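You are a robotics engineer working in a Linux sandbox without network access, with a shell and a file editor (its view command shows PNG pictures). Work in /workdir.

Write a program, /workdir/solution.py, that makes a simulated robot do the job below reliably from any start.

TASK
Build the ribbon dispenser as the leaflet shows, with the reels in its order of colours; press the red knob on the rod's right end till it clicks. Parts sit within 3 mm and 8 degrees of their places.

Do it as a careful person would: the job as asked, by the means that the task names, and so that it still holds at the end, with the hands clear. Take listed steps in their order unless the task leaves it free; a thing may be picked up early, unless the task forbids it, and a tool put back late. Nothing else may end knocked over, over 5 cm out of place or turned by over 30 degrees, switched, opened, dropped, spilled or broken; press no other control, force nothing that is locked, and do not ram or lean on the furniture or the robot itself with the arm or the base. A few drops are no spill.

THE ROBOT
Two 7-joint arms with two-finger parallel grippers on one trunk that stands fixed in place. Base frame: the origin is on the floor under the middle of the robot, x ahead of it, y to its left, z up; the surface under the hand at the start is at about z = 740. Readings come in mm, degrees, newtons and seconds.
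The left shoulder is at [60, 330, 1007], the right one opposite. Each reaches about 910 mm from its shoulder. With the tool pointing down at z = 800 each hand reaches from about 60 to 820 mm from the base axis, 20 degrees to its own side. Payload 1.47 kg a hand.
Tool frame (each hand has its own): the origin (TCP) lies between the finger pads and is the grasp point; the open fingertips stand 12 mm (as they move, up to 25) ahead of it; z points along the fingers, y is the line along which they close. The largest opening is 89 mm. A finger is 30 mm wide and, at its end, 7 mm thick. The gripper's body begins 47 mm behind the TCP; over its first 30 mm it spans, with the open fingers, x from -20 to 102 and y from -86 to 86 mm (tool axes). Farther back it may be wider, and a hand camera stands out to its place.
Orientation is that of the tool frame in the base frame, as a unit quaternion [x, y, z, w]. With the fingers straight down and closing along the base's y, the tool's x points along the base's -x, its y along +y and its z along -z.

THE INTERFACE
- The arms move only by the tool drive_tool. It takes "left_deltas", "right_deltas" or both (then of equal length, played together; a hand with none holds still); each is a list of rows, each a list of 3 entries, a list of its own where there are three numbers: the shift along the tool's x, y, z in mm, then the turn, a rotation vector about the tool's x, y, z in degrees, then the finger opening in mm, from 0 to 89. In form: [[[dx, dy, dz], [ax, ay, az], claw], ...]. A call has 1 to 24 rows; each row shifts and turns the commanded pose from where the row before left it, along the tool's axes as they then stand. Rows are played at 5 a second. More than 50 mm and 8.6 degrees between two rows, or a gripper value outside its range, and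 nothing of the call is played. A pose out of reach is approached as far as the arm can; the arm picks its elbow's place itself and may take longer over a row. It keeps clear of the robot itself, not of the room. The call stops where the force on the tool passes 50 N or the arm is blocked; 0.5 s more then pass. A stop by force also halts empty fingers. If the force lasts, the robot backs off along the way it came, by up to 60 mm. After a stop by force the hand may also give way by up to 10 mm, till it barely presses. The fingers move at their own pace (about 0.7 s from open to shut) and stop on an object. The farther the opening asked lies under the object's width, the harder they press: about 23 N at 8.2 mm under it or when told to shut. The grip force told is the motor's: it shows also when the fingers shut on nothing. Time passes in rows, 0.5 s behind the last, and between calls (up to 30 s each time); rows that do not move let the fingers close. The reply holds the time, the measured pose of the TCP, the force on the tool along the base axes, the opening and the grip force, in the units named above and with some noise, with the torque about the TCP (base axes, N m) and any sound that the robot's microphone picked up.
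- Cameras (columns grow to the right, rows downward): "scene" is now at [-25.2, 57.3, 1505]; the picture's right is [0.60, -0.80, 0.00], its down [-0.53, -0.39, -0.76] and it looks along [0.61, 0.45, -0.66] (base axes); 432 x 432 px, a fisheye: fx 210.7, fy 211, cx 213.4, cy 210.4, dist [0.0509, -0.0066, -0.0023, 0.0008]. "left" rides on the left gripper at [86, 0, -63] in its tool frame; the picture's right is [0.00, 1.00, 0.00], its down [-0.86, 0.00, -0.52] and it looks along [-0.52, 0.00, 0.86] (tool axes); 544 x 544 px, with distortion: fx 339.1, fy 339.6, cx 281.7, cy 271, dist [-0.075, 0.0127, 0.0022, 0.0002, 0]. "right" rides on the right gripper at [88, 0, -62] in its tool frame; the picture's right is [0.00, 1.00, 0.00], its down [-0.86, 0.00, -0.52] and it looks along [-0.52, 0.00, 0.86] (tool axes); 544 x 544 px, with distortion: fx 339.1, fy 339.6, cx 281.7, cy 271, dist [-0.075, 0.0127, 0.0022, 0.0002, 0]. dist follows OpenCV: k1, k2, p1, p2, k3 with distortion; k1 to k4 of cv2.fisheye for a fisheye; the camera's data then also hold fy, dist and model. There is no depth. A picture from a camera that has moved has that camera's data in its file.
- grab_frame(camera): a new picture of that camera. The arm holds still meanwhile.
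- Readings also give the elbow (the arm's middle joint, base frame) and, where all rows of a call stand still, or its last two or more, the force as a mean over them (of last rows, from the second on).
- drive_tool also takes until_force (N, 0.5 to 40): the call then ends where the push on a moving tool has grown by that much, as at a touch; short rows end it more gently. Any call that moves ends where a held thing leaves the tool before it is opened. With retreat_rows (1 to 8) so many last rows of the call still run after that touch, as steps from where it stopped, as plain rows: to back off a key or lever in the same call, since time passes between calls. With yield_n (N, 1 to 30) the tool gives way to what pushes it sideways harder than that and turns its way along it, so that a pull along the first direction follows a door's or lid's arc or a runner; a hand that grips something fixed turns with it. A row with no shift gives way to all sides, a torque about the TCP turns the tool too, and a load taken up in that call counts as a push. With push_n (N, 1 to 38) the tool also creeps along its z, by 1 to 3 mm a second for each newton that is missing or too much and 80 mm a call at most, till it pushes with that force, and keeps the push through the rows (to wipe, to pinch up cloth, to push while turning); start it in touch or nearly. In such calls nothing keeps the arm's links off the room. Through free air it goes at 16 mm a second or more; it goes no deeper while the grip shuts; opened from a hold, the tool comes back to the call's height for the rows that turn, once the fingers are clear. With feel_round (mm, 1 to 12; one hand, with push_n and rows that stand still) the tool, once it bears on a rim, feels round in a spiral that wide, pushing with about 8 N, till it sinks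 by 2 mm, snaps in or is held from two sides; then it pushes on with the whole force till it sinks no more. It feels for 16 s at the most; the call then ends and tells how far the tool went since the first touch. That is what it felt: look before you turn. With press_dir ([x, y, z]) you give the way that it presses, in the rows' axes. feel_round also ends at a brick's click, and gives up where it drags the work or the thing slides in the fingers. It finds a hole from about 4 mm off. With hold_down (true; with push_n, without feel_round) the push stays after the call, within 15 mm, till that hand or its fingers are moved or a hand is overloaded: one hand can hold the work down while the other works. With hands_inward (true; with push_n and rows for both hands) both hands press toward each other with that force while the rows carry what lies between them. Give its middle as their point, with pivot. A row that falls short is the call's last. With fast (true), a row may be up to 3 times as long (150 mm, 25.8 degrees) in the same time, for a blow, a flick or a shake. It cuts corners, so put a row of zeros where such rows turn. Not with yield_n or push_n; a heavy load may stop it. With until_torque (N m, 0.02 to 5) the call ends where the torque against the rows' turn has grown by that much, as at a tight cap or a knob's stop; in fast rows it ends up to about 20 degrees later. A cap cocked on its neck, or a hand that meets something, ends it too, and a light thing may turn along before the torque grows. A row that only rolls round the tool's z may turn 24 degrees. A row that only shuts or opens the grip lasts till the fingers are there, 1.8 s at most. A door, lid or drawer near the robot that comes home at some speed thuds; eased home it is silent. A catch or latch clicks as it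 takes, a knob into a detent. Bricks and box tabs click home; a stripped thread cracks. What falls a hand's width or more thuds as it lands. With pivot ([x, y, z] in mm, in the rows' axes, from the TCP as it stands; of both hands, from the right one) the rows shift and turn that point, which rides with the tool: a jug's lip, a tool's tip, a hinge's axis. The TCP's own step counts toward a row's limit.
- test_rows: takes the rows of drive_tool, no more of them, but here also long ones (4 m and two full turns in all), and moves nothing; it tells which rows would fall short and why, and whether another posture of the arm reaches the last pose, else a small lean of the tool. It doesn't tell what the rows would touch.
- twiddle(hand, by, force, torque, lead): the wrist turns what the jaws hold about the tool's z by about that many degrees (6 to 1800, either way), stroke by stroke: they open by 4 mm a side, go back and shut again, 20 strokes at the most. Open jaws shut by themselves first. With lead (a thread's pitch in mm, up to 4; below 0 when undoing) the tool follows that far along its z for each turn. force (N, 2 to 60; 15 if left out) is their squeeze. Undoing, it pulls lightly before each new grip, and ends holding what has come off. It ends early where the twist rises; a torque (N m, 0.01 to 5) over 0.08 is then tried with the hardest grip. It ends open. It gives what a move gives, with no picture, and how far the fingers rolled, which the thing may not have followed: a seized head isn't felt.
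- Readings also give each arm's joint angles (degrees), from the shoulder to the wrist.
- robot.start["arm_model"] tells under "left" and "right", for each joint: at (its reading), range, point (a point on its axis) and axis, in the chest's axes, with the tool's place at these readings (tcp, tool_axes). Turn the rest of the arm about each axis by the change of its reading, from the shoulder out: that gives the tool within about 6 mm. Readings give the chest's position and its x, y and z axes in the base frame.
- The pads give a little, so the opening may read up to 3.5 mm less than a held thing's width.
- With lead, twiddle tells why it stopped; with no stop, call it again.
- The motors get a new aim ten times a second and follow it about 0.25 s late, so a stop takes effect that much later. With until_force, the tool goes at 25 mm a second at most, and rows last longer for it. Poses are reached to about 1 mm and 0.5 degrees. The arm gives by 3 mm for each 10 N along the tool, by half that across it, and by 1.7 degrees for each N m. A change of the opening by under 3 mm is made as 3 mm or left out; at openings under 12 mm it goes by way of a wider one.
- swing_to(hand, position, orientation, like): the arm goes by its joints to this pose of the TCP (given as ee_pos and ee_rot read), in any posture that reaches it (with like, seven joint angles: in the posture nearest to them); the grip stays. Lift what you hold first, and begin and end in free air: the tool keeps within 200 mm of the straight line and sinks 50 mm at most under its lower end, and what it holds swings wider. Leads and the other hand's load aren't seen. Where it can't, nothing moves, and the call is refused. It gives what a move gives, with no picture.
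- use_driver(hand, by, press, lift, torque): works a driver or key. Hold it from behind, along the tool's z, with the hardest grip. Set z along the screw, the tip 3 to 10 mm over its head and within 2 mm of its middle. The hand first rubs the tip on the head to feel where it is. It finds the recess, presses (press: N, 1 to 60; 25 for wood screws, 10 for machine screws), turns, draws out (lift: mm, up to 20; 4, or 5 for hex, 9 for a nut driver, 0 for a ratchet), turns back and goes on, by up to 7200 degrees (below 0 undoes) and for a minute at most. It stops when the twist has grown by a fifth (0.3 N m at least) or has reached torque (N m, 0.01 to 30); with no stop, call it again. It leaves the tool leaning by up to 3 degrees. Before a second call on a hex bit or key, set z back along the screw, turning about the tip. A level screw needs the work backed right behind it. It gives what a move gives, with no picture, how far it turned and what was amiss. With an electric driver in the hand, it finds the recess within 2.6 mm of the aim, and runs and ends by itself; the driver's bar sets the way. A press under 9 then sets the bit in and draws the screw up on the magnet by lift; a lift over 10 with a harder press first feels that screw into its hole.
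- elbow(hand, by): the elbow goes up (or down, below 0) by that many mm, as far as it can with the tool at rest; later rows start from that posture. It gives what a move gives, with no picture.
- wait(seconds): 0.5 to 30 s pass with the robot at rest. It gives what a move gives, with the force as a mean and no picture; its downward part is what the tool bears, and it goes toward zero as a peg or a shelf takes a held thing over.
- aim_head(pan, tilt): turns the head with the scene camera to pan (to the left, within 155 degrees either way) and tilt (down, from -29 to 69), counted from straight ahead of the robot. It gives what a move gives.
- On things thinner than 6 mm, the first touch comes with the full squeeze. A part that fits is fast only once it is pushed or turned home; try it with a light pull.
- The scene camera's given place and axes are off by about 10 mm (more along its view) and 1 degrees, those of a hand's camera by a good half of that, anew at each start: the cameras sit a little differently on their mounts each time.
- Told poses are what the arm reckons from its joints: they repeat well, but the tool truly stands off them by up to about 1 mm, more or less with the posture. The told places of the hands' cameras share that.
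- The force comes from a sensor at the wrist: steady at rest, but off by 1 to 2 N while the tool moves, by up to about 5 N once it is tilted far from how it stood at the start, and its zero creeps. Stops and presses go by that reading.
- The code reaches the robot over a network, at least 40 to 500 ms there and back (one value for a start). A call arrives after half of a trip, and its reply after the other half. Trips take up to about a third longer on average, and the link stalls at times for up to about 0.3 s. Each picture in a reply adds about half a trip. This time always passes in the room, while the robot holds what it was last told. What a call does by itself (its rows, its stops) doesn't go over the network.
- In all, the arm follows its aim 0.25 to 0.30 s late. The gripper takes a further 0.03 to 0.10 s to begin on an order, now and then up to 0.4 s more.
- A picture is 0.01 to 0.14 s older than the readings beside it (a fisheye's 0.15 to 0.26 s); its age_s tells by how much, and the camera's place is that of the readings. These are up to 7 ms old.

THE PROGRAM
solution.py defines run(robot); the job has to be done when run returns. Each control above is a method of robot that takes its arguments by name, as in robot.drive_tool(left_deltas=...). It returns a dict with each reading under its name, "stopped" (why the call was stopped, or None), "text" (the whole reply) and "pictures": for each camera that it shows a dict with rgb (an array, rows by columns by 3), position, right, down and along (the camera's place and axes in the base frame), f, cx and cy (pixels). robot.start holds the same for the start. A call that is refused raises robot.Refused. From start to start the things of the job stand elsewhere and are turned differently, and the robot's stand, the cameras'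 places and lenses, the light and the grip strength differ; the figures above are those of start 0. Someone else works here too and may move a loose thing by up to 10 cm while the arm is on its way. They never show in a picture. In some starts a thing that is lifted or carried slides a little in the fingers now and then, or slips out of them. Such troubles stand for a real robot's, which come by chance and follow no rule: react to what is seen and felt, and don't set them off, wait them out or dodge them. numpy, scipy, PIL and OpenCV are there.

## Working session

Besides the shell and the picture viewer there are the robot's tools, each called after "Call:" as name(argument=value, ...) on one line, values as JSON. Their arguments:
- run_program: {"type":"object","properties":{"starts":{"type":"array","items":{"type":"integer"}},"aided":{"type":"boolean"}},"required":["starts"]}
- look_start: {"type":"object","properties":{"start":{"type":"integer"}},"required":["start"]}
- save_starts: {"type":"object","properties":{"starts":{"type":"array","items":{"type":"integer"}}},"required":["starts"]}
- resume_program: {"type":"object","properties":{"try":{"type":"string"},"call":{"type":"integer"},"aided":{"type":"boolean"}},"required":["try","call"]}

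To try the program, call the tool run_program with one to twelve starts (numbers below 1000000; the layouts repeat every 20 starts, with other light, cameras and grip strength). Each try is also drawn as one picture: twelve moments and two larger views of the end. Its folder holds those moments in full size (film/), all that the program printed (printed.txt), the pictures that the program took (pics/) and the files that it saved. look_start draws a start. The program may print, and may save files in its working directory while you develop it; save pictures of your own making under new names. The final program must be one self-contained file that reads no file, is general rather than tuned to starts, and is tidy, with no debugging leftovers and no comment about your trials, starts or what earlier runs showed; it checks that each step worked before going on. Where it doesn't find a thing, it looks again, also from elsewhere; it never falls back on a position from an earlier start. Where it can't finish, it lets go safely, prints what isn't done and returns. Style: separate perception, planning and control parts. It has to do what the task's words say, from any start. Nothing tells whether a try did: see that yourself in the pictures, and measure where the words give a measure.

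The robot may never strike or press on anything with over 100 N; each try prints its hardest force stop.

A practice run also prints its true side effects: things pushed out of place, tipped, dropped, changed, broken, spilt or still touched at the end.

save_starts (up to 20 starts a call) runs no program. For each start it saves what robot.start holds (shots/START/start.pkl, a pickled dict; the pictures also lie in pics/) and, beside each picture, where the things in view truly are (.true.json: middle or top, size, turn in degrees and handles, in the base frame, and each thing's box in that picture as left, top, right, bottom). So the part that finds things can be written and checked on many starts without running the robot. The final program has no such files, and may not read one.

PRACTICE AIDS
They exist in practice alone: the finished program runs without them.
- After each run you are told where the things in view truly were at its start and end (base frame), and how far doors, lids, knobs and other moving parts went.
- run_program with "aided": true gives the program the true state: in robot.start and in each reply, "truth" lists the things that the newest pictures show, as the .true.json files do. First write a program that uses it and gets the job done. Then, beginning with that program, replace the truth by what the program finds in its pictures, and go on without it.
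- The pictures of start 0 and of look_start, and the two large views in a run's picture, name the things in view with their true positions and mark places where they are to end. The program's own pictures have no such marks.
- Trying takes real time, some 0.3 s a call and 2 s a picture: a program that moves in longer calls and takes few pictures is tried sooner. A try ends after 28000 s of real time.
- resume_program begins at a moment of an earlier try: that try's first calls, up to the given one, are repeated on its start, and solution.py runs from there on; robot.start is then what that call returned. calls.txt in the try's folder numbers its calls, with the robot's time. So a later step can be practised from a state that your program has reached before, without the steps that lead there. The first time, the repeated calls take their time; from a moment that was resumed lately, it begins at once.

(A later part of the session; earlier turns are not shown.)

```bash
cd /workdir && cat src/d*.py
```

```text
# ---------------------------------------------------------------------------
# Perception, second half: finding the things and keeping track of them
# ---------------------------------------------------------------------------

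CELL = 2.0                      # the mesh of maps of the table
LEAFLET_SLOPE = 60.0
ON_TABLE = (20, 20, 0, 0, 0, 10)
IN_SEAT = {"reel": (2, 0.7, 0.4, 0, 1.5, 2), "divider": (0.5, 0.5, 0.3, 0.5, 1.5, 1),
           "cheek": (0.5, 0.5, 0.3, 0.5, 1.5, 1), "rod": (5, 0.7, 0.5, 0, 0.4, 0.5),
           "knob": (2, 1, 0.5, 0, 2, 4), "bar": (5, 0.7, 0.5, 0, 0.4, 0.5)}
LOOSE = (2, 2, 2, 3, 3, 3)
HALF_TURN = turn(z=180)
COLOURS = ("red", "orange", "yellow", "green", "teal", "blue", "purple")
HUE_BORDERS = (10, 37, 80, 160, 202, 270, 330)
LEAST_AGREEMENT = {"board": 0.4, "cheek": 0.33, "divider": 0.33, "reel": 0.25, "rod": 0.18, "knob": 0.2, "bar": 0.25}


def is_brown(colour):
    hue, saturation, brightness = np.moveaxis(colour, -1, 0)
    return ((hue < 27) | (hue > 350)) & (saturation > 0.25) & (saturation < 0.75) & (brightness < 0.46)


def is_pale(colour):
    return (colour[..., 1] < 0.25) & (colour[..., 2] > 0.3)


def is_vivid(colour):
    return (colour[..., 1] > 0.66) & (colour[..., 2] > 0.18)


def colour_index(hue):
    return np.searchsorted(HUE_BORDERS, hue) % len(COLOURS)


def has_colour(colour, name):
    """Wood is near to orange and yellow in hue, so these have to be the more saturated."""
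    least = 0.68 if name in ("orange", "yellow") else 0.45
    return (colour_index(colour[..., 0]) == COLOURS.index(name)) & (colour[..., 1] > least) & (colour[..., 2] > 0.12)


def suits(colour, part):
    """Whether the part could have this colour. The rod's wood is a little redder than the table's."""
    if part.colour:
        return has_colour(colour, part.colour)
    if part.kind == "rod":
        return (np.abs(colour[..., 0] - 26) < 4) & (np.abs(colour[..., 1] - 0.57) < 0.12) & (colour[..., 2] > 0.35)
    return (colour[..., 1] < 0.3) & (colour[..., 2] > 0.2)


FEATURES = {
    "edges": edge_field,
    "brown": lambda image: is_brown(hsv(image))[..., None],
    "white": lambda image: is_pale(hsv(image))[..., None] - 0.5,
    "parts": lambda image: (is_vivid(hsv(image)) | is_pale(hsv(image)))[..., None],
}


def patch(x0, x1, y0, y1, weight):
    """Rows of x, y and value, which fill a rectangle and sum to the weight."""
    points = Box([x0, y0, 0], [x1, y1, 0]).lattice(1.0)
    points[:, 2] = weight / len(points)
    return points


def surround(x, y, weight, width=14.0):
    return np.vstack([patch(-x, x, y, y + width, weight * 0.35), patch(-x, x, -y - width, -y, weight * 0.35),
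                      patch(x, x + width, -y, y, weight * 0.15), patch(-x - width, -x, -y, y, weight * 0.15)])


def stencil(kind, seats):
    """How a board or holder with parts at these places looks from above: layers of height, feature and rows."""
    shape = SHAPES[kind]
    x, y, _ = shape.hull.high
    if kind == "board":
        top = shape.points[:, 2] == BOARD_TOP
        layers = [(BOARD_TOP, "edges", np.hstack([shape.points[top, :2], shape.tangents[top, :2] * 2 / top.sum()]))]
    else:
        layers = [(8.0, "brown", np.vstack([patch(-x, x, -y, y, 1), surround(x + 4, y + 4, -1)]))]
    spots = [(carry(pose, SHAPES[part].middle * [1, 0, 1]), SHAPES[part].hull.high)
             for part, pose in seats if part not in ("rod", "bar")]
    if spots:
        rows = [patch(at[0] - size[0], at[0] + size[0], at[1] - size[1] * 0.7, at[1] + size[1] * 0.7, 1 / len(spots))
                for at, size in spots]
        layers.append((spots[0][0][2] + 5, "parts", np.vstack(rows + [surround(x + 10, y + 20, -1)])))
    return layers


LEAFLET_STENCIL = [(0.0, "white", np.vstack([patch(-208, 208, 1, 11, 1), patch(-208, 208, -13, -1, -1),
                                             patch(-232, -214, 1, 11, -0.1), patch(214, 232, 1, 11, -0.1)]))]


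def scan(views, table, layers, yaws, count, apart_by=30.0):
    """The best places on the table for a stencil, as pairs of score and pose."""
    x, y = np.meshgrid(np.arange(130, 930, CELL), np.arange(-560, 900, CELL))
    reach = int(max(np.linalg.norm(rows[:, :2], axis=1).max() for _, _, rows in layers) / CELL) + 2
    maps = []
    for height, feature, _ in layers:
        grid = np.dstack([x, y, np.full(x.shape, table + height)])
        flats = [view.flatten(grid) for view in views]
        mean = sum(FEATURES[feature](image) * seen[..., None] for image, seen in flats)
        mean = mean / np.maximum(sum(seen * 1.0 for _, seen in flats), 1)[..., None]
        maps.append(np.pad(mean.astype(np.float32), ((reach, reach), (reach, reach), (0, 0))))
    best, best_yaw = np.full(x.shape, -np.inf), np.zeros(x.shape)
    for yaw in yaws:
        spin, score = turn(z=yaw)[:2, :2].T, 0.0
        for (_, feature, rows), seen in zip(layers, maps):
            values = rows[:, 2:]
            if feature == "edges":
                values = -doubled(unit(values @ spin)) * np.linalg.norm(values, axis=1, keepdims=True)
            cells = np.round(rows[:, :2] @ spin / CELL).astype(int) + reach
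            template = np.zeros((2 * reach + 1, 2 * reach + 1, values.shape[1]), np.float32)
            np.add.at(template, (cells[:, 1], cells[:, 0]), values)
            score = score + cv2.matchTemplate(seen, template, cv2.TM_CCORR)
        best_yaw[score > best] = yaw
        best = np.maximum(best, score)
    found = []
    for _ in range(count):
        cell = np.unravel_index(best.argmax(), best.shape)
        found.append((best[cell], shift(x[cell], y[cell]) @ turn(z=best_yaw[cell])))
        best[np.hypot(x - x[cell], y - y[cell]) < apart_by] = -np.inf
    return found


class Clue(Trace):
    """What a view shows of a lost part: its colour, and edges, as far as the other things don't account for them."""

    def __init__(self, view, part, others, leaflets):
        self.view, self.shape = copy.copy(view), part.shape
        points, tangents = part.shape.edges(300 * UP)
        few = np.linspace(0, len(points) - 1, 70).astype(int)
        self.points, self.tangents = points[few], tangents[few]
        self.edges, self.colour = view.field.copy(), suits(hsv(view.balanced), part).astype(np.float32)
        for trace in traces_of([view], others, others):
            for pixel in np.round(trace.project()[1]).astype(int).tolist():
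                cv2.circle(self.edges, pixel, 3, (0, 0), -1)
            if trace.thing.colour == part.colour and trace.thing.kind in IN_SEAT:
                self.blank(trace.project()[1])
        for pose in leaflets:
            self.blank(view.project(carry(pose, Box([-214, 0, 0], [214, 310, 0]).lattice(8.0))))

    def blank(self, pixels):
        pixels = pixels[(pixels > -99).all(axis=1)]
        if len(pixels):
            cv2.fillConvexPoly(self.colour, cv2.convexHull(pixels.astype(np.int32)), 0)

    def score(self, poses, scale):
        """How well the part would suit the picture at each of the poses, give or take so many mm."""
        if self.shape.flanks:
            poses = rolled(poses, self.view.eye - poses[:, :3, 3])
        self.view.field = cv2.GaussianBlur(self.edges, (0, 0), scale / 2) * (1 + scale / 5)
        colour = cv2.GaussianBlur(self.colour, (0, 0), scale / 2)
        return (pick(colour, self.view.project(carry_all(poses, self.shape.core[:40]))).mean(axis=1)
                + 2 * self.support(poses).mean(axis=1))


def strew(shape, points, chance):
    """Poses in which the shape covers the points: most of them level, on a face or upright, the rest anyhow."""
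    count = len(points)
    sixes = np.zeros((count, 6))
    sixes[:, 4] = chance.choice([0, 90, -90] if shape.hull.high[0] < 50 else [0], count)
    poses = twists(chance.uniform(-180, 180, (count, 1)) * [0, 0, 0, 0, 0, 1]) @ twists(sixes)
    poses[::3, :3, :3] = Rotation.from_quat(chance.normal(size=(len(poses[::3]), 4))).as_matrix()
    poses[:, :3, 3] = points - np.einsum("nij,nj->ni", poses[:, :3, :3], chance.choice(shape.core, count))
    return poses


def hunt(clues, points, floor):
    """The poses that suit the clues best. Guesses through the points are bettered by trial, in ever finer steps."""
    shape, chance = clues[0].shape, np.random.default_rng(0)
    middle, size = shift(*shape.middle), np.linalg.norm(shape.hull.high - shape.middle)

    def judge(poses, scale):
        poses[:, 2, 3] += np.maximum(floor - carry_all(poses, clues[0].points)[..., 2].min(axis=1), 0)
        return sum(clue.score(poses, scale) for clue in clues)

    poses = strew(shape, chance.choice(points, 12000), chance)
    scores = judge(poses, 8)
    for scale, count in ((8, 200), (6, 150), (5, 100), (4, 80), (3, 60), (3, 50), (2, 40), (2, 30), (1.5, 30), (1, 30)):
        poses = poses[np.argsort(-scores)[:count]]
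        steps = chance.normal(size=(count, 40, 6)) * scale * np.repeat([0.6, 45 / size], 3)
        steps *= chance.choice([0, 0.5, 1, 4], steps.shape, p=[0.35, 0.3, 0.27, 0.08])
        steps[:, 0], steps[:, 1:4] = 0, 180 * np.eye(6)[3:]
        trials = poses[:, None] @ middle @ twists(steps.reshape(-1, 6)).reshape(count, -1, 4, 4) @ inverse(middle)
        scores = judge(trials.reshape(-1, 4, 4), scale).reshape(count, -1)
        poses, scores = trials[np.arange(count), scores.argmax(axis=1)], scores.max(axis=1)
    return poses[np.argsort(-scores)]


class Scene:
    """What the robot knows of its cameras, the table and the things on it."""

    def __init__(self):
        self.mounts = {hand: Link(CAMERA_MOUNT, (8, 8, 10, 0.6, 0.6, 0.6)) for hand in HANDS}
        self.lenses = {hand: Lens() for hand in HANDS}
        self.fingers = [Thing("fingers", hand, np.eye(4), (0.05, 0.05, 0.2, 0, 0, 0)) for hand in HANDS]
        self.table = Thing("table", None, shift(z=740.0), (0, 0, 8, 0, 0, 0))
        self.things, self.leaflets = [], []
        self.first_views = []

    @property
    def height(self):
        return self.table.pose()[2, 3]

    def all_of(self, *kinds):
        return [thing for thing in self.things if thing.kind in kinds]

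    def the(self, kind):
        return next(iter(self.all_of(kind)), None)

    def load(self, carrier):
        return [thing for thing in self.things if thing.parent is carrier]

    def settle(self, views, things, reaches=((5, 3), (2, 2)), also=()):
        """Fits the things to the views and tells for each how well it agrees with them."""
        slack = [link for view in views for chain in view.tools.values() for link in chain[1:]]
        for stage in reaches:
            traces = traces_of(views, things, self.things)
            fit(traces, [thing.link for thing in things] + slack + list(also), stage)
        return {thing: agreement([trace for trace in traces if trace.thing is thing]) for thing in things}

    def best_views(self, views, thing, count):
        """The views that show most of a thing, near ones first."""
        def worth(view):
            points = carry(thing.pose(view.tools), thing.shape.core)
            return view.shows(points).mean() ** 3 / np.linalg.norm(points[0] - view.eye)

        return sorted(views, key=worth, reverse=True)[:count]

    def core_colours(self, views, thing):
        others = [other for other in self.things if other is not thing]
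        found = [np.zeros((0, 3))]
        for view in views:
            points = carry(thing.pose(view.tools), thing.shape.core)
            seen = view.shows(points, others)
            if seen.any():
                found.append(view.colours(points[seen]))
        return np.vstack(found)

    def take_stock(self, views):
        """Finds all things afresh. Returns the kind of one that is missing, or None."""
        self.things = []
        self.sight_cameras(views)
        for kind in ("board", *SEATS):
            if not self.find(views, kind):
                return kind
        self.calibrate(views)
        self.learn_colours(views)
        self.find_leaflets(views)
        if len(self.all_of("cheek")) != 2:
            return "pair of cheeks"
        return None if len({reel.colour for reel in self.all_of("reel")} - {None}) == 5 else "colour of each reel"

    # The cameras

    def sight_cameras(self, views):
        """Finds roughly how each camera sits on its hand, from the open fingers."""
        for fingers in self.fingers:
            own, mount = [view for view in views if view.hand == fingers.parent], self.mounts[fingers.parent]
            sweep(traces_of(own[:2], [fingers], []), mount, (21, 21, 28, 0, 0, 0), (1.5, 1.5, 2.5, 1, 1, 1))
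            fit(traces_of(own, [fingers], []), [mount], (5, 4, 3, 2))

    def calibrate(self, views):
        """Fits cameras, table and things to all views at once."""
        self.first_views = views
        cameras = [*self.mounts.values(), *self.lenses.values(), self.table.link]
        self.settle(views, self.things + self.fingers, ((8, 6, 5, 4), (4, 4, 3, 3)), cameras)
        self.tell_ends(views)
        sharp = [thing for thing in self.things if thing.kind not in SEATS]
        holders = [holder.link for holder in self.all_of(*SEATS)]
        return self.settle(views, sharp + self.fingers, ((3, 3, 2, 2, 2),), cameras + holders)

    # The board and the holders

    def find(self, views, kind):
        """Finds the board or a holder, with what it carries. Tells whether it is there."""
        carrier = self.the(kind)
        new = carrier is None
        if new:
            carrier = Thing(kind, self.table, np.eye(4), ON_TABLE)
            self.things += [carrier] + [Thing(kinds[0], carrier, pose, IN_SEAT[kinds[0]])
                                        for kinds, pose in SEATS.get(kind, [])]
        load, before = self.load(carrier), carrier.link
        layers = stencil(kind, [(part.kind, part.link.mean) for part in load])
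        yaws = yaw_of(before.pose) + np.arange(-90, 270 if kind == "board" else 90, 4.0)
        tries = []
        for score, pose in scan(views, self.height, layers, yaws, 3):
            if score < 0.3 or tries and score < 0.7 * tries[0][2]:
                break
            for flip in (np.eye(4), shift(y=2 * SLOT_Y) @ HALF_TURN) if kind == "board" else (np.eye(4),):
                carrier.put(self.table, pose @ flip, ON_TABLE)
                tries.append((self.home_in(self.best_views(views, carrier, 3), carrier), carrier.link, score))
        share, carrier.link, _ = max(tries, key=lambda entry: entry[0] + entry[2], default=(0, before, 0))
        if share < 0.25:
            carrier.link = before
            if new:
                self.things = [thing for thing in self.things if thing not in [carrier] + load]
            return False
        if new:
            self.tell_parts(self.best_views(views, carrier, 4), carrier)
        return True

    def home_in(self, views, carrier, span=9.0):
        """Brings a roughly known carrier and its load on to the edges. Tells the agreement."""
        shares = []
        group = [carrier] + self.load(carrier)
        sweep(traces_of(views, group, self.things), carrier.link, (span, span, 0, 0, 0, 4), (1.5, 1.5, 1, 1, 1, 1))
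< truncated lines 309-318 >
...older):
        """Finds out by their colours which kind of part each seat holds, and where the cheeks' arms are."""
        def share(part, test):
            return test(self.core_colours(views, part)).sum()

        for part in self.load(holder):
            if part.kind == "divider" and share(part, is_vivid) > share(part, is_pale):
                part.kind, part.shape = "cheek", SHAPES["cheek"]
                self.choose_way(part, lambda: share(part, is_vivid))
            elif part.kind == "bar":
                self.choose_way(holder, lambda: share(part, is_pale))

    @staticmethod
    def choose_way(thing, merit):
        """Turns a thing round if that has more merit."""
        links = [Link(pose, thing.link.spread) for pose in (thing.link.pose, thing.link.pose @ HALF_TURN)]
        merits = []
        for thing.link in links:
            merits.append(merit())
        thing.link = links[int(np.argmax(merits))]

    def tell_ends(self, views):
        """Finds out at which end the rod has its head, and as far as can be seen the knob its bore."""
        rod, knob = self.the("rod"), self.the("knob")

        def merit(part):
            sweep(traces_of(views, [part], self.things), part.link, (12, 0, 0, 0, 0, 0), (1, 1, 1, 1, 1, 1))
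            return self.settle(views, [part])[part]

        self.choose_way(rod, lambda: merit(rod))
        self.choose_way(knob, lambda: merit(knob))

    def tell_bore(self, view, knob):
        """Turns the knob round if the face that it shows to the camera is not the one that was expected."""
        pose = knob.pose(view.tools)
        eye = unit(carry(inverse(pose), view.eye))
        x = KNOB_HALF * np.sign(eye[0])
        middle = view.colours(carry(pose, np.vstack([circle(x, radius)[::6] for radius in (1.5, 3, 4.5)])))[:, 2]
        rim = view.colours(carry(pose, circle(x, 6.7)[::6]))[:, 2]
        if abs(eye[0]) > 0.3 and (np.percentile(middle, 20) / np.median(rim) < 0.8) != (x < 0):
            knob.put(knob.parent, knob.link.pose @ HALF_TURN, knob.link.spread)

    def learn_colours(self, views):
        for part in self.all_of("reel", "cheek", "knob"):
            colours = self.core_colours(views, part)
            hues = colours[is_vivid(colours), 0]
            if len(hues):
                part.colour = COLOURS[np.bincount(colour_index(hues)).argmax()]

    # Keeping track

    def has_its_colour(self, views, part):
        """Whether a part has the right colour, if the views show enough of it to tell."""
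        colours = self.core_colours(views, part)
        return len(colours) <= 20 or part.kind in ("board", "rod") or suits(colours, part).mean() > 0.25

    def confirms(self, views, part, share):
        """Whether a fitted part has both the edges and the colour that it should have. A pale one takes on the tint
        of what is near, so very good edges will do for it."""
        spare = share - LEAST_AGREEMENT[part.kind]
        return spare > 0.25 and not part.colour or spare > 0 and self.has_its_colour(views, part)

    def follow(self, views, carrier):
        """Fits a carrier and its load anew, if they are still near where they were. Tells whether they are."""
        group = [carrier] + self.load(carrier)
        before = [thing.link.pose for thing in group]
        share, best = 0.45, before
        for span in (0.0, 15.0):
            for thing, pose in zip(group, before):
                thing.link.pose = pose
            carrier.put(self.table, before[0], ON_TABLE)
            if span:
                self.home_in(views, carrier, span)
            fit(traces_of(views, group, self.things), [carrier.link], (6, 4))
            self.settle(views, group, ((3, 2, 2),))
            accord = self.accord(views, carrier)
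            if accord > share:
                share, best = accord, [thing.link.pose for thing in group]
            if share > (0.7 if carrier.kind in SEATS else 0.45):
                break
        for thing, pose in zip(group, best):
            thing.link.pose = pose
        if best is not before and carrier.kind in SPACING:
            self.count_seats(views, carrier)
        return best is not before

    def accord(self, views, carrier):
        """How well a carrier and its load agree with the views. One part may be missing from a holder."""
        load = self.load(carrier)
        traces = traces_of(views, [carrier] + load, self.things)
        rests = [[trace for trace in traces if trace.thing is not part] for part in load if carrier.kind in SEATS]
        return max([agreement(traces)] + [agreement(rest) - 0.08 for rest in rests])

    def count_seats(self, views, carrier):
        """Slots and seats look alike, so a fit may lie some of them off. Shifts it to where most of it agrees."""
        fitted, load, tries = carrier.link.pose, self.load(carrier), []
        for count in range(-3, 4):
            carrier.link.pose = fitted @ shift(count * SPACING[carrier.kind])
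            traces = traces_of(views, [carrier] + load, self.things)
            merit = agreement(traces) ** 2 * sum(trace.trust.sum() for trace in traces)
            merit *= 0.6 ** sum(not self.has_its_colour(views, part) for part in load if part.colour)
            tries.append((merit if count else 1.05 * merit + 1, carrier.link.pose))
        carrier.link.pose = max(tries, key=lambda entry: entry[0])[1]
        carrier.link.mean = carrier.link.mean @ inverse(fitted) @ carrier.link.pose

    def reseat(self, holder):
        """Takes the parts in a holder to sit just as it has them, where it leaves them no play."""
        for part in self.load(holder):
            part.link.mean = min((seat @ flip for _, seat in SEATS[holder.kind] for flip in (np.eye(4), HALF_TURN)),
                                 key=lambda seat: sum(apart(seat, part.link.pose)))
            part.link.pose = part.link.mean @ twist(part.link.strayed() * (part.link.spread > 1.5))

    def swung(self, views, part):
        """Finds how far a part that is pinched has swung about the line between the fingers."""
        x, z, angle = np.mgrid[-8:9:2, -8:9:2, -50:51:2].reshape(3, -1)
        pivot = shift(z=fingertip(views[0].openings[part.parent]) - 5)
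        poses = pivot @ twists(np.column_stack([x, 0 * x, z, 0 * x, angle, 0 * x])) @ inverse(pivot) @ part.link.pose
        traces, tool = traces_of(views, [part], self.things), pose_of(views[0].tools[part.parent])
        support = sum(trace.support(tool @ poses).sum(axis=1) for trace in traces) - np.abs(angle) / 5
        part.put(part.parent, poses[support.argmax()], LOOSE)

    def sees(self, views, part):
        """Fits a part closely, and if that fails a little farther off. Tells whether it is there."""
        before = part.link
        part.link = copy.copy(before)
        if self.confirms(views, part, self.settle(views, [part], ((5, 4, 3), (2, 2)))[part]):
            return True
        part.link = copy.copy(before)
        level = np.sqrt(np.maximum(1 - part.pose(views[0].tools)[2, :3] ** 2, 0))
        sweep(traces_of(views, [part], self.things), part.link, np.r_[6 * level, 0, 0, 0], (0.8, 0.8, 0.8, 1, 1, 1))
        part.link.mean = part.link.pose
        if self.confirms(views, part, self.settle(views, [part], ((3, 2), (2, 2)))[part] - 0.1):
            return True
        part.link = before
        return False

    def gauge(self, views, part):
        """Measures how a part sits between the fingers, where it may have slid. Tells whether that worked."""
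        before, loose, tries = part.link, part.link.spread > 1.5, []
        down = -part.pose(views[0].tools)[2, :3]
        for span, sunk in ((3.0, 0), (9.0, 6), (9.0, 18)):
            part.put(part.parent, before.pose @ shift(*sunk * down * loose[:3]), before.spread)
            spans, steps = loose * np.array([span] * 3 + [span * 1.7] * 3), np.array([1.0] * 3 + [1.5] * 3)
            if part.shape.hull.high[0] > 50:
                spans[3:], steps[3:] = spans[3:] / 3, steps[3:] / 3
            sweep(traces_of(views, [part], self.things), part.link, spans, steps * (1.3 if sunk else 1))
            part.link.mean = part.link.pose
            share = self.settle(views, [part], ((4, 3), (2, 2)))[part]
            if not sunk and self.confirms(views, part, share - 0.25):
                return True
            if self.confirms(views, part, share):
                tries.append((share - (0.03 if sunk else 0), part.link))
        part.link = max(tries, key=lambda entry: entry[0], default=(0, before))[1]
        return bool(tries)

    @staticmethod
    def coloured(points, masks):
        """For some hundreds of points, in how many of the views they lie on the mask."""
        pixels = [view.project(points.reshape(-1, 100, 3)) for view, _ in masks]
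        hits = sum(pick(mask, at) for (_, mask), at in zip(masks, pixels))
        seen = sum(pick(np.ones_like(mask), at) for (_, mask), at in zip(masks, pixels))
        return (hits / np.maximum(seen, 2.5)).ravel()

    def stale(self, points, part):
        """How far the first views already showed a part's colour at the points, away from the holders."""
        masks = [(view, suits(hsv(view.balanced), part).astype(np.float32)) for view in self.first_views]
        share = self.coloured(points, masks)
        for holder in self.all_of(*SEATS):
            share[holder.shape.hull.at(holder.pose()).gap(points * [1, 1, 0] + self.height * UP) < 25] = 0
        return np.maximum(share, self.printed(points))

    def printed(self, points):
        """Whether the points lie on or behind a leaflet, where all that is seen is a drawing."""
        return np.any([LEAFLET.at(pose).gap(points) < 1 for pose in self.leaflets], axis=0)

    def fresh_colour(self, clues, part, spot, reach):
        """Points about a spot at which the views show a part's colour, where the first views did not."""
        points = np.random.default_rng(0).normal(size=(300000, 3)) * [reach, reach, 25]
        points = np.column_stack([spot[:2] + points[:, :2], self.height + np.abs(points[:, 2])])
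        now = self.coloured(points, [(clue.view, clue.colour) for clue in clues])
        best = np.argsort(-now)[:20000]
        return points[best][np.argsort(self.stale(points[best], part) - now[best])[:500]]

    def niches(self, part):
        """Poses of a part in the free seats and places that it could have dropped into."""
        poses = [self.the("board").pose() @ place for place in (ALL_PLACES[part.kind] if part.shape.flanks else SLOTS)]
        poses += [self.the(holder).pose() @ seat for holder in SEATS for kinds, seat in SEATS[holder]
                  if part.kind in kinds]
        taken = [thing.pose() for thing in self.all_of(*IN_SEAT)
                 if thing is not part and thing.shape.flanks == part.shape.flanks]
        return [pose @ flip for pose in poses if all(apart(pose, other)[0] > 8 for other in taken)
                for flip in (np.eye(4), HALF_TURN)]

    def guesses(self, clues, part, spot, reach):
        """Poses that a lost part may have. The knob's outline tells little of its turn, so each turn is tried."""
        poses, known = [], []
        for pose in hunt(clues, self.fresh_colour(clues, part, spot, reach), self.height):
            core = carry(pose, part.shape.core)
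            if len(poses) < 6 and all(tree.query(core)[0].max() > 4 for tree in known):
                poses.append(pose)
                known.append(cKDTree(core))
        if part.kind == "knob":
            turns = [turn(z=yaw) for yaw in range(0, 360, 20)] + [turn(y=90), turn(y=-90)]
            poses += [shift(*poses[0][:3, 3]) @ way for way in turns]
        return poses + [pose for pose in self.niches(part) if np.linalg.norm(pose[:2, 3] - spot[:2]) < 1.5 * reach]

    def seek(self, views, part, spot, reach):
        """Looks for a part that may lie anyhow, about so far from a spot. Leaves it at the likeliest pose, and tells
        whether that is sure."""
        others = [thing for thing in self.things if thing is not part]
        clues, tries = [Clue(view, part, others, self.leaflets) for view in views], []
        for pose in self.guesses(clues, part, spot, reach):
            part.put(self.table, inverse(self.table.pose()) @ pose, LOOSE)
            near = self.best_views(views, part, 4)
            share = self.settle(near, [part], ((4, 3), (3, 2, 2)))[part]
            merit = np.mean([clue.score(part.pose()[None], 1.0) for clue in clues])
            core = carry(part.pose(), part.shape.core[:100])
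            old = self.stale(core, part).mean() > 0.4
            sure = self.printed(core).mean() < 0.3 and self.confirms(near, part, share - (0.32 if old else 0.12))
            tries.append((share + merit - 0.3 * old, sure, part.link.pose))
        _, sure, pose = max(tries, key=lambda entry: entry[0])
        part.put(self.table, rolled(pose, UP) if part.shape.flanks else pose, LOOSE)
        if part.kind == "knob":
            self.tell_bore(max(near, key=lambda view: abs(unit(carry(inverse(part.pose()), view.eye))[0])), part)
        return sure

    def bare(self, points):
        """Whether one of the first views showed bare wood at these points on the table."""
        wood = np.zeros(len(points), bool)
        for view in self.first_views:
            hue, saturation, brightness = view.colours(points).T
            wood |= (view.shows(points) & (np.abs(hue - 33) < 8) & (np.abs(saturation - 0.48) < 0.17)
                     & (brightness > 0.25))
        return wood

    # The leaflets

    def find_leaflets(self, views):
        """Finds the sheets that lean at the back by their lower edges."""
        found = scan(views, self.height, LEAFLET_STENCIL, np.arange(-120, -59, 1.0), 2, apart_by=400.0)
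        self.leaflets = [self.table.pose() @ pose @ turn(x=LEAFLET_SLOPE) for score, pose in found if score > 0.06]

    def read_order(self):
        """The reels from left to right, as a leaflet's last panel shows them from above; None if none is read."""
        reels = self.all_of("reel")
        x, y = np.meshgrid(np.arange(65.0, 215.0), np.arange(20.0, 85.0))
        readings = []
        for leaflet, view in itertools.product(self.leaflets, self.first_views):
            image, seen = view.flatten(carry(leaflet, np.dstack([x, y, np.zeros(x.shape)])))
            spots = []
            for reel in reels:
                cover = cv2.blur((has_colour(hsv(image), reel.colour) & seen) * 1.0, (9, 25))
                best = cover >= cover.max() - 0.05
                spots.append((np.median(x[best]), cover.max()))
            places, covers = np.array(spots).T
            gaps = np.diff(np.sort(places))
            if covers.min() > 0.5 and np.ptp(gaps) < 0.4 * gaps.mean():
                readings.append((covers.min(), np.argsort(places)))
        return [reels[i] for i in max(readings, key=lambda entry: entry[0])[1]] if readings else None
```

```bash
cd /workdir && cat src/e*.py
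```

```text
# ---------------------------------------------------------------------------
# Planning: grasps, vantages, routes, and a site for the board
# ---------------------------------------------------------------------------

OPEN = 89.0
SHOULDER = {"left": np.array([60.0, 330.0, 1007.0]), "right": np.array([60.0, -330.0, 1007.0])}
SIDE = {"left": 1.0, "right": -1.0}
OTHER = {"left": "right", "right": "left"}
UPPER_ARM, FOREARM = 298.0, 354.0
FINGERS_DOWN = turn(y=180)
FACING = -90.0                  # the board's yaw when its front is turned to the robot
MOST_TILT = 62.0                # of a tool that takes or places something
CRAMPED = 40.0                  # a grasp that costs this much would touch something else
HOPELESS = 150.0                # a grasp that costs this much is not tried
MEETING = np.array([430.0, 0.0, 190.0])     # where a part is handed on, over the table


def pointing(yaw, lean=0.0):
    """The tool pointing down, its camera on the side opposite to the yaw; a lean lifts the camera."""
    return turn(z=yaw) @ turn(y=lean) @ FINGERS_DOWN


def looking_at(point, distance, yaw, pitch):
    """The tool's pose for its camera to look at a point, toward the yaw and pitched from straight down."""
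    tool = pointing(yaw, 31.1 - pitch)
    camera = tool @ CAMERA_MOUNT
    return shift(*(np.asarray(point) - distance * camera[:3, 2] - camera[:3, 3])) @ tool


def raised(pose, height):
    return shift(z=height) @ pose


def backed(tool, distance):
    return tool @ shift(z=-distance)


def tilt(tool):
    return angle_between(tool[:3, 2], -UP)


def heading(tool):
    _, _, z, w = Rotation.from_matrix(tool[:3, :3] @ FINGERS_DOWN[:3, :3]).as_quat()
    return wrap(2 * np.degrees(np.arctan2(z, w)))


def bearing(hand, tool):
    offset = tool[:3, 3] - SHOULDER[hand]
    return np.degrees(np.arctan2(offset[1], offset[0]))


def winding(hand, tool):
    """About how far the last joint is turned from one of its stops; the other is at 360."""
    return (SIDE[hand] * (heading(tool) - bearing(hand, tool))) % 360.0


def wrist(hand, tool):
    flange = carry(tool, [0, 0, -247])
    inward = SHOULDER[hand] - flange
    return flange + 76 * unit(inward - (inward @ tool[:3, 2]) * tool[:3, 2])


def high_elbow(hand, tool):
    """Where the elbow is when it is held as high as it can be."""
    end = wrist(hand, tool)
    span = min(np.linalg.norm(end - SHOULDER[hand]), UPPER_ARM + FOREARM - 1)
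    along = unit(end - SHOULDER[hand])
    run = (span ** 2 + UPPER_ARM ** 2 - FOREARM ** 2) / (2 * span)
    return SHOULDER[hand] + run * along + np.sqrt(max(UPPER_ARM ** 2 - run ** 2, 0)) * unit(UP - along[2] * along)


def forearm(hand, tool):
    end = wrist(hand, tool)
    return Box([-52, -52, -50], [52, 52, FOREARM], frame(end, UP, high_elbow(hand, tool) - end))


def strain(hand, tool):
    """A cost for poses near the end of the arm's reach or of the last joint's travel, or with the wrist straight."""
    end = wrist(hand, tool)
    stretch, bend = np.linalg.norm(end - SHOULDER[hand]), angle_between(end - high_elbow(hand, tool), tool[:3, 2])
    excess = (stretch - 595) / 10, (abs(winding(hand, tool) - 180) - 135) / 7, (32 - bend) / 4
    return sum(max(over, 0) ** 2 for over in excess)


def closeness(gap, wish):
    """A cost for a gap that is narrower than wished."""
    return 8 * (max(wish - gap, 0) / wish) ** 2 + (CRAMPED - 5 * gap if gap < 0.3 else 0)


def track(hand, start, wound, goals, step=40.0):
    """The poses, one for each row, that lead through the goals. The tool turns the way that its last joint allows."""
    poses = []
    for goal in goals:
        rewound = winding(hand, goal)
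        if abs(wrap(rewound - wound)) < 20:
            rewound = wound + wrap(rewound - wound)
        yaw, spin = heading(start), SIDE[hand] * (rewound - wound) + bearing(hand, goal) - bearing(hand, start)
        first = shift(*-start[:3, 3]) @ start @ inverse(pointing(yaw))
        last = shift(*-goal[:3, 3]) @ goal @ inverse(pointing(yaw + spin))
        move = goal[:3, 3] - start[:3, 3]
        count = int(np.ceil(max(np.linalg.norm(move) / step, (abs(spin) + apart(first, last)[1]) / 8, 1)))
        for share in np.arange(1, count + 1) / count:
            lean = blend(first, last, share)
            poses.append(shift(*(start[:3, 3] + share * move)) @ lean @ pointing(yaw + spin * share))
        poses.append(poses[-1])
        start, wound = goal, rewound
    return poses


def hand_skin(opening, *others):
    """Points on a hand, and on its fingers also at other openings."""
    return np.vstack([box.skin(5.0 if i < 4 else 14.0) for i, box in enumerate(hand_boxes(opening))]
                     + [box.skin(5.0) for other in others for box in hand_boxes(other)[:4]])


class Grip:
    """How a kind of thing is held: the opening before, its width, the opening after, the tool's poses on it with
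    their costs, the turns of the thing that make no difference, how it may slide in the fingers, and its weight."""

    def __init__(self, opening, width, release, holds, ways, play=LOOSE, weight=0.2):
        self.opening, self.width, self.release = opening, width, release
        self.holds = sorted(holds, key=lambda option: option[0])
        self.ways, self.play, self.weight = np.array(ways), play, weight


def holds(point, pasts, width, yaws, leans=(0,), side=np.eye(4), extra=0.0):
    """Poses of the tool whose fingertips go past a point by some distance, each with a cost; the deeper the better.
    The tool comes from above, or from where side turns that."""
    return [(extra + abs(lean) / 40 + (max(pasts) - past) / 2,
             backed(shift(*point) @ side @ pointing(yaw, lean), fingertip(width) - past))
            for past in pasts for yaw in yaws for lean in leans]


AS_IS = [np.eye(4)]
EITHER_FACE = [np.eye(4), HALF_TURN]
ROLLED = [turn(x=angle) for angle in np.arange(0, 360, 7.5)]
ROLLED_EITHER_END = ROLLED + [HALF_TURN @ way for way in ROLLED]
PLATE_PLAY = (0.15, 3, 3, 5, 0.4, 0.4)
PLATE_LEANS = (0, 12, 24, 36, -12, -24, -36)
ROD_HEAD = (ROD_NECK - 1.5 - FINGER_HALF, 0, 0)
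KNOB_HOLDS = [(price, shift(1.5 + FINGER_HALF - KNOB_HALF + back) @ hold) for yaw, extra in ((180, 0), (0, 8))
              for back, past, dearer in ((0, 9, 0), (0, 6, 3), (7, 6, 12))
              for price, hold in holds((0, 0, 0), (past,), 22, (yaw,), extra=extra + dearer)]
# A knob that stands on its bore is taken aslant, with a corner of each finger pointing at the table.
KNOB_HOLDS += [(12, hold @ shift(FINGER_HALF))
               for _, hold in holds((1 - KNOB_HALF, 0, 0), (0,), 22, (180,), (-35, -45))]
BAR_HOLDS = [hold for x in (0, -30, 30) for past, extra in ((4.5, 0), (1.8, 8))
             for hold in holds((x, 0, 0), (past,), 8, (0,), extra=extra + abs(x) / 8)]
GRIPS = {
    "board": Grip(58, 44, 58, holds((0, SLOT_Y, 15), (0,), 44, (0, 180)), AS_IS, weight=3.0),
    "cheek": Grip(24, 6, 18, holds((0, 0, 42), (20, 16, 12, 4), 6, (-90, 90), PLATE_LEANS), AS_IS, PLATE_PLAY),
    "divider": Grip(24, 6, 18, holds((0, 0, 42), (20, 16, 12, 4), 6, (-90,), PLATE_LEANS), EITHER_FACE, PLATE_PLAY),
    "reel": Grip(70, 56, 66, holds((0, 0, 0), (22, 17, 12, 7), 56, (0,), (0, 10, 20, -10, -20)), ROLLED_EITHER_END,
                 (3, 0.2, 3, 0, 5, 0.7), 1.0),
    "rod": Grip(36, 22, 36, holds(ROD_HEAD, (20, 14, 9), 22, (0,)) + holds(ROD_HEAD, (14, 9), 22, (180,), extra=10),
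                ROLLED, (3, 1.2, 5, 0, 3, 0.7), 0.35),
    "knob": Grip(29, 22, 36, KNOB_HOLDS, ROLLED, (3, 0.2, 3, 0, 5, 1)),
    "bar": Grip(22, 8, 13, BAR_HOLDS, ROLLED_EITHER_END, (3, 0.2, 3, 0, 3, 0.5), 0.6),
}
BAR_WAYS = np.array([turn(x=35) @ way for way in EITHER_FACE])      # the hand leans away from the reels

# Where a part that lies badly can be pinched: the point between the fingers, the ways across, the width, how far the
# fingertips go past the point, and a cost, which is high where little room is left for the other hand to take over.
THROUGH, SIDEWAYS, UPRIGHT = np.eye(3)[:, None]
RADIAL = [way[:3, 1] for way in ROLLED[:24:2]]
PLATE_PINCHES = [((0, 0, 27), UPRIGHT, 54, (6, 2, 0.5), 6), ((0, 0, 7), THROUGH, 6, (7, 0), 0),
                 ((0, 0, 30), THROUGH, 6, (7, 0), 6)]
PINCHES = {
    "cheek": [((0, -15, 12.3), SIDEWAYS, 74, (6, 2, 0.5), 0), ((0, -42, 20), UPRIGHT, 18.7, (6, 2, 0.5), 0),
              ((0, -42, 16), THROUGH, 6, (7, 0), 2)] + PLATE_PINCHES,
    "divider": [((0, 0, z), SIDEWAYS, 44, (6, 2, 0.5), price) for z, price in ((7, 0), (12, 2))] + PLATE_PINCHES,
    "reel": [((0, 0, 0), RADIAL, 56, (7, 0), 0), ((0, 0, 0), THROUGH, 22, (-8, -16), 6)],
    "rod": [((x, 0, 0), RADIAL, 8, (3.5, 1.5), price) for x, price in ((25, 0), (70, 1), (-30, 6))],
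    "knob": [((-3, 0, 0), RADIAL, 22, (0,), 10), ((0, 0, 0), RADIAL, 22, (7, 3), 16),
             ((0, 0, 0), THROUGH, 19, (7, 3), 16)],
    "bar": [((x, 0, 0), RADIAL, 8, (4.5, 1.8), 0) for x in (-64, 64)],
}


def rescues(part):
    """Grips for a part that lies badly, from above as far as its pose allows."""
    up = part.pose()[2, :3]
    for room, (point, ways, width, pasts, price) in itertools.product((14, 6), PINCHES[part.kind]):
        for across in ways:
            if abs(up @ across) < 0.75:
                side = frame((0, 0, 0), np.cross(across, up), up - (up @ across) * across)
                options = holds(point, pasts, width, (0, 180), (0, 20, -20, 40, -40), side, price + (14 - room) / 3)
                options = [(cost + abs(x) / 4, hold @ shift(x)) for cost, hold in options for x in (0, 6, -6, 12, -12)]
                yield Grip(min(width + room, OPEN), width, min(width + 10, OPEN), options, AS_IS,
                           weight=GRIPS[part.kind].weight)


def fits(part, hold, width):
    """Whether a hand with this hold on a part meets nothing of it but what it is to grip."""
    points = carry(inverse(hold), part.shape.points)
    return min(box.gap(points).min() for box in hand_boxes(width + 1)) > -0.1


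def beside(part, first, widths, handovers):
    """Those of the handovers that leave room for a hand with this first hold, the dearer the less they leave."""
    boxes = [box.at(first) for width in widths for box in hand_boxes(width)]
    for price, way, hold in handovers:
        if angle_between(first[:3, 2], (way @ hold)[:3, 2]) < 2 * MOST_TILT:
            points = carry(way @ hold, hand_skin(GRIPS[part.kind].opening))
            if all(box.gap(points).min() > 1 for box in boxes):
                yield price + closeness(min(box.gap(points).min() for box in boxes), 10), way, hold


class Planner:
    """Chooses poses and ways that keep clear of what the scene holds. The stance tells how the hands stand."""

    def __init__(self, scene, stance):
        self.scene, self.stance = scene, stance
        self.balked = []        # poses of a tool at which taking something has failed

    def held_by(self, hand):
        return next((thing for thing in self.scene.things if thing.parent == hand), None)

    def fixtures(self, without=()):
        """Boxes about the table, the leaflets and all that is not in a hand."""
        boxes = [Box([-2000, -2000, -50], [2000, 2000, 0], self.scene.table.pose())]
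        boxes += [LEAFLET.at(pose) for pose in self.scene.leaflets]
        for thing in self.scene.things:
            if thing not in without and not thing.in_hand():
                boxes += [box.at(thing.pose()) for box in thing.shape.boxes]
        return boxes

    def arm_boxes(self, hand):
        tool, held = self.stance.aim[hand], self.held_by(hand)
        boxes = [box.at(tool, 6.0) for box in hand_boxes(self.stance.width(hand))] + [forearm(hand, tool)]
        return boxes + ([box.at(tool @ held.link.pose) for box in held.shape.boxes] if held else [])

    def body(self, opening, held=None):
        """Points on a hand and on what it holds, in the tool frame."""
        points = hand_skin(round(opening))
        return np.vstack([points, carry(held.link.pose, held.shape.skin)]) if held else points

    @staticmethod
    def gaps(hand, tool, body, boxes):
        """How far a hand at this pose, with its forearm, stays from each box; far counts as 40."""
        points = np.vstack([carry(tool, body), forearm(hand, tool).centreline()])
        radii = np.r_[np.zeros(len(body)), np.full(len(points) - len(body), 55.0)]
        gaps = np.full(len(boxes), 40.0)
        rough = points[::12]
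        for i, box in enumerate(boxes):
            if box.gap(rough).min() < 130:
                gaps[i] = min((box.gap(points) - radii).min(), 40.0)
        return gaps

    def cost(self, hand, tool, body, boxes, wish=8.0):
        return strain(hand, tool) + closeness(self.gaps(hand, tool, body, boxes).min(), wish)

    def best_way(self, hand, pose, ways, hold, body, boxes, bound=np.inf):
        """The cost, and the turn of the thing at this pose, with which a hold on it suits the hand best."""
        tools, best = pose @ ways @ hold, (bound, None)
        for i in np.argsort(tools[:, 2, 2]):
            price = tilt(tools[i]) / 15
            if tilt(tools[i]) > MOST_TILT or price >= best[0]:
                break
            price += sum(12 * np.exp(-sum(apart(tools[i], tool)) / 25) for tool in self.balked)
            for back, share in ((0, 1.0), (9, 0.3), (30, 0.2), (60, 0.3)):
                if price + share * strain(hand, backed(tools[i], back)) >= best[0]:
                    break
                price += share * self.cost(hand, backed(tools[i], back), body, boxes)
            else:
                best = min(best, (price, ways[i]), key=lambda option: option[0])
        return best

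    def place_way(self, hand, part, place, hold, bound=np.inf):
        grip = GRIPS[part.kind]
        ways, without = grip.ways, [part]
        if part.kind == "bar":
            ways, without = BAR_WAYS, [part] + self.scene.all_of("reel")
        pose = self.scene.the("board").pose() @ place
        return self.best_way(hand, pose, ways, hold, hand_skin(grip.release), self.fixtures(without), bound)

    def grasp(self, hand, part, grips, sequel, bound):
        """The cost, the grip, the turn of the part and the hold on it that are best, with the cost of their sequel."""
        best, boxes = (bound, None, None, None), self.fixtures([part])
        for grip in grips:
            body = hand_skin(grip.opening, grip.width)
            for price, hold in grip.holds:
                if price >= best[0]:
                    break
                cost, way = self.best_way(hand, part.pose(), grip.ways, hold, body, boxes, best[0] - price)
                if way is not None:
                    cost += price + sequel(grip, hold, best[0] - price - cost) + 1e-6
                    best = min(best, (cost, grip, way, hold), key=lambda option: option[0])
        return best

    def direct(self, hand, part, place, bound=HOPELESS):
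        """The grasp that best suits both taking a part and putting it in its place."""
        return self.grasp(hand, part, [GRIPS[part.kind]],
                          lambda _, hold, left: self.place_way(hand, part, place, hold, left)[0], bound)

    def rescue(self, hand, part, handovers, bound=HOPELESS):
        """The best grasp for just taking a part up; if it can be, such that one of the handovers can follow."""
        def sequel(grip, hold, _):
            if not fits(part, hold, grip.width):
                return np.inf
            return 25 if handovers and not any(beside(part, hold, (grip.width, grip.release), handovers)) else 0

        return self.grasp(hand, part, rescues(part), sequel, bound)

    def handovers(self, taker, part, place):
        """Costs, turns of a part and holds with which a hand could take it over and put it in its place."""
        grip = GRIPS[part.kind]
        priced = [(price + self.place_way(taker, part, place, hold, 20.0)[0], hold) for price, hold in grip.holds]
        return [(price, way, hold) for price, hold in priced if price < 20
                for way in grip.ways[::max(1, len(grip.ways) // 24)]]

    def meetings(self, giver, opening, part, handovers):
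        """Ways to hand a part on, the best first: the giver's pose, the taker's turn of the part and its hold."""
        taker, first, options = OTHER[giver], inverse(part.link.pose), []
        for price, way, hold in beside(part, first, (self.stance.width(giver), opening), handovers):
            second = way @ hold
            across = backed(second, 150)[:3, 3] - backed(first, 150)[:3, 3]
            between = inverse(frame(part.shape.middle, across, first[:3, 2] + second[:3, 2]))
            for yaw in range(-60, 61, 20):
                pose = frame(MEETING + self.scene.height * UP, turn(z=yaw)[:3, 1] * SIDE[taker], -UP) @ between
                cost = (price + abs(yaw) / 20 + abs(tilt(pose @ first) - 45) / 15
                        + strain(giver, pose @ first) + strain(taker, pose @ second))
                options.append((cost, pose @ first, way, hold))
        return [option[1:] for option in sorted(options, key=lambda option: option[0])]

    def strokes(self, part, boxes):
        """Costs, first poses and moves of the shut fingers for wiping a part away from the boxes. They are set down
        behind the part, or at a higher cost on it."""
        points, middle = carry(part.pose(), part.shape.points), carry(part.pose(), part.shape.core.mean(axis=0))

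        def cluttered(move):
            return 10 * (not self.scene.bare((middle + move)[None] * [1, 1, 0] + self.scene.height * UP)[0])

        for yaw in range(0, 360, 10):
            way, across = turn(z=yaw)[:3, :2].T
            back = ((middle - points) @ way).max() + FINGER_HALF
            starts = [(cluttered(-back * way) / 2 + abs(aside) / 4 + 3 * (spin % 180 == 0), spin,
                       np.r_[(middle - back * way + aside * across)[:2], points[:, 2].min() + 2])
                      for spin in range(0, 360, 90) for aside in (0, -6, 6, -12, 12)]
            starts += [(14, spin, np.r_[middle[:2], points[:, 2].max()]) for spin in range(0, 360, 45)]
            lengths = np.array([0, 12, 25, 45, 65, 90])
            gaps = np.min([box.gap(points + lengths[:, None, None] * way) for box in boxes], axis=0)
            squeezes = np.maximum(min(gaps[0].min(), 0) - np.minimum.accumulate(gaps.min(axis=1)), 0)
            prices = 2 * squeezes + 40 - np.minimum(gaps, 40).mean(axis=1) + lengths / 60
            for length, price in zip(lengths[2:], prices[2:] + [cluttered(way * length) for length in lengths[2:]]):
                for extra, spin, tip in starts:
                    yield price + extra, backed(shift(*tip) @ pointing(yaw + spin), fingertip(0)), way * (length + 8)

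    def shove(self, part):
        """The hand, its first pose and its move for wiping a part into the open."""
        boxes, best = self.fixtures([part])[1:], (np.inf, None, None, None)
        for price, start, move in sorted(self.strokes(part, boxes), key=lambda option: option[0]):
            for hand in HANDS:
                cost = price + strain(hand, start)
                for share in (0, 1, 0.33, 0.67):
                    if cost < best[0]:
                        cost += self.cost(hand, shift(*move * share) @ start, hand_skin(0), boxes, 5.0)
                best = min(best, (cost, hand, start, move), key=lambda option: option[0])
            if price > best[0]:
                break
        return best[1:]

    def clear_spot(self, hand):
        """The tool's pose for setting down what it holds on bare table, where both hands can get at it. A round thing
        is laid on its side."""
        held, tool = self.held_by(hand), self.stance.aim[hand]
        body = self.body(self.stance.width(hand), held)

        def awkward(pose):
            fall = carry(pose @ held.link.pose, held.shape.points)[:, 2].min() - carry(pose, body)[:, 2].min()
            return abs((pose @ held.link.pose)[2, 0]) + fall / 40 + max(tilt(pose) - 45, 0) / 5 + tilt(pose) / 500

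        if held.shape.flanks:
            tool = min((tool @ turn(y=angle) for angle in range(-90, 91, 5)), key=awkward)
        middle = carry(tool @ held.link.pose, held.shape.middle)
        tool = shift(-middle[0], -middle[1], self.scene.height - carry(tool, body)[:, 2].min()) @ tool
        boxes, around = self.fixtures()[1:], Box([-50, -50, 0], [50, 50, 0]).lattice(25.0) + self.scene.height * UP

        def cost(spot):
            over = shift(*spot + (self.scene.height + 20) * UP)
            return (self.cost(hand, shift(*spot) @ tool, body, boxes, 40) + np.linalg.norm((spot - MEETING)[:2]) / 150
                    + sum(strain(either, over @ pointing(180)) for either in HANDS) / 4
                    + 30 * (1 - self.scene.bare(around + spot).mean()))

        return shift(*min(Box([340, -300, 0], [620, 300, 0]).lattice(20.0), key=cost)) @ tool

    def route(self, hand, goal, opening):
        """The poses of a clear way to the goal, and by how much it falls short of being clear."""
        start, wound, held = self.stance.aim[hand], self.stance.wound(hand), self.held_by(hand)
        body = self.body(self.stance.width(hand), held)
        if not held and abs(opening - self.stance.width(hand)) > 3:
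            body = np.vstack([body, self.body(opening)])
        fixtures, arm = self.fixtures(), self.arm_boxes(OTHER[hand])
        boxes = fixtures + arm
        room, step = (24.0, 25.0) if held else (13.0, 40.0)
        wanted = np.minimum(np.minimum(self.gaps(hand, start, body, boxes), room) - 1, np.r_[
            self.gaps(hand, goal, body, fixtures) - 1, np.full(len(arm), 5.0)])
        if (self.gaps(hand, goal, body, boxes) < wanted).any():
            return [], np.inf
        best = ([], np.inf)
        for vias in self.detours(hand, start, goal):
            poses, short = track(hand, start, wound, vias + [goal], step), 0.0
            for gaps in self.gaps_along(hand, [start] + poses, body, boxes):
                short = max(short, (wanted - gaps).max())
                if short >= best[1]:
                    break
            best = min(best, (poses, short), key=lambda option: option[1])
            if short <= 0:
                break
        return best

    def gaps_along(self, hand, poses, body, boxes):
        """The gaps at the poses, and between them where something is near."""
        before = self.gaps(hand, poses[0], body, boxes)
        for a, b in zip(poses, poses[1:]):
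            after = self.gaps(hand, b, body, boxes)
            yield after
            if before.min() + after.min() < 60 and sum(apart(a, b)) > 8:
                yield from (self.gaps(hand, blend(a, b, share), body, boxes) for share in (0.5, 0.25, 0.75))
            before = after

    @staticmethod
    def detours(hand, start, goal):
        """Lists of poses to pass, the shortest ways first."""
        yield []
        top = max(start[2, 3], goal[2, 3])
        for rise, back, out in sorted(itertools.product((0, 18, 40, 75, 130), (0, 40, 90), (0, 90)), key=sum):
            over = [raised(pose, top + rise - pose[2, 3]) for pose in (start, goal)]
            aside = [shift(-back, SIDE[hand] * out) @ pose for pose in over] if back or out else []
            yield over[:1] + aside + over[1:]

    @staticmethod
    def standoff(part, hold, opening):
        """How far back from a hold on a part the fingertips are clear of it."""
        return max(fingertip(opening) - carry(inverse(hold), part.shape.skin)[:, 2].min(), 0.0) + 6

    def rest(self, hand, others):
        """A pose high at the hand's own side, out of the way of these poses of the other, and wound much as it is."""
        side = max(420, *(SIDE[hand] * pose[1, 3] + 330 for pose in others))
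        tool = shift(370, SIDE[hand] * side, self.scene.height + 240)
        wound = np.clip(self.stance.wound(hand), 60, 300)
        return tool @ pointing(bearing(hand, tool) + SIDE[hand] * wound)

    def vantages(self, hand, sample, points, wishes):
        """Poses for a hand to see the points, the best first, of wishes that give cost, distance, yaw and pitch."""
        boxes = self.fixtures() + self.arm_boxes(OTHER[hand])
        wishes, priced, given = sorted(wishes, reverse=True), [], []
        while wishes or priced:
            if wishes and not (priced and priced[-1][0] <= wishes[-1][0]):
                price, *where = wishes.pop()
                tool = looking_at(points.mean(axis=0), *where)
                view = sample.moved({hand: tool, OTHER[hand]: self.stance.aim[OTHER[hand]]},
                                    {hand: OPEN, OTHER[hand]: self.stance.width(OTHER[hand])})
                price += self.cost(hand, tool, hand_skin(OPEN), boxes, wish=25.0)
                price += 12 * (1 - view.shows(points, self.scene.things).mean())
                priced = sorted(priced + [(price, tool)], key=lambda option: -option[0])
                continue
            tool = priced.pop()[1]
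            if all(sum(apart(tool, other)) > 45 for other in given):
                given.append(tool)
                yield tool

    def site(self):
        """The pose on the table at which the board is best built on; its present one if that will do."""
        board = self.scene.the("board")
        here = board.pose()
        boxes = self.fixtures([board] + self.scene.load(board))[1:]
        leaflets = boxes[:len(self.scene.leaflets)]
        footprint = Box([-92, -45, 0], [92, 45, 0]).lattice(15.0)
        axle = shift(0, SLOT_Y, AXLE_Z + 14)

        def cost(pose):
            gap = min(box.gap(carry(pose, board.shape.skin)).min() for box in boxes)
            total = (max(18 - gap, 0) / 4) ** 2 + (100 if gap < 4 else 0) + (wrap(yaw_of(pose) - FACING) / 18) ** 2
            total += strain("right", pose @ SLOTS[0] @ shift(z=110) @ pointing(-90, 12))
            total += strain("left", pose @ BAYS[-1] @ shift(z=70) @ pointing(0, -5))
            for hand, x, yaw in (("left", -275, 0), ("left", -98, 0), ("right", 125, 180)):
                total += self.cost(hand, pose @ axle @ shift(x) @ pointing(yaw), hand_skin(36), leaflets, 20.0)
            return total

        if cost(here) < 3:
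            return here
        sites = [shift(x, y) @ shift(*here[:3, 3]) @ turn(z=FACING + yaw)
                 for x in range(-60, 61, 15) for y in range(-60, 61, 20) for yaw in range(-24, 25, 8)]
        sites = [pose for pose in sites if min(box.gap(carry(pose, footprint)).min() for box in boxes) > 4]
        ranked = sorted(((cost(pose) + apart(pose, here)[0] / 60 + 1.5, pose) for pose in sites), key=lambda o: o[0])
        for price, pose in ranked:
            if price > cost(here):
                break
            spots = carry(pose, footprint)
            if (self.scene.bare(spots) | (board.shape.hull.at(here).gap(spots) < 12)).mean() > 0.93:
                return pose
        return here
```

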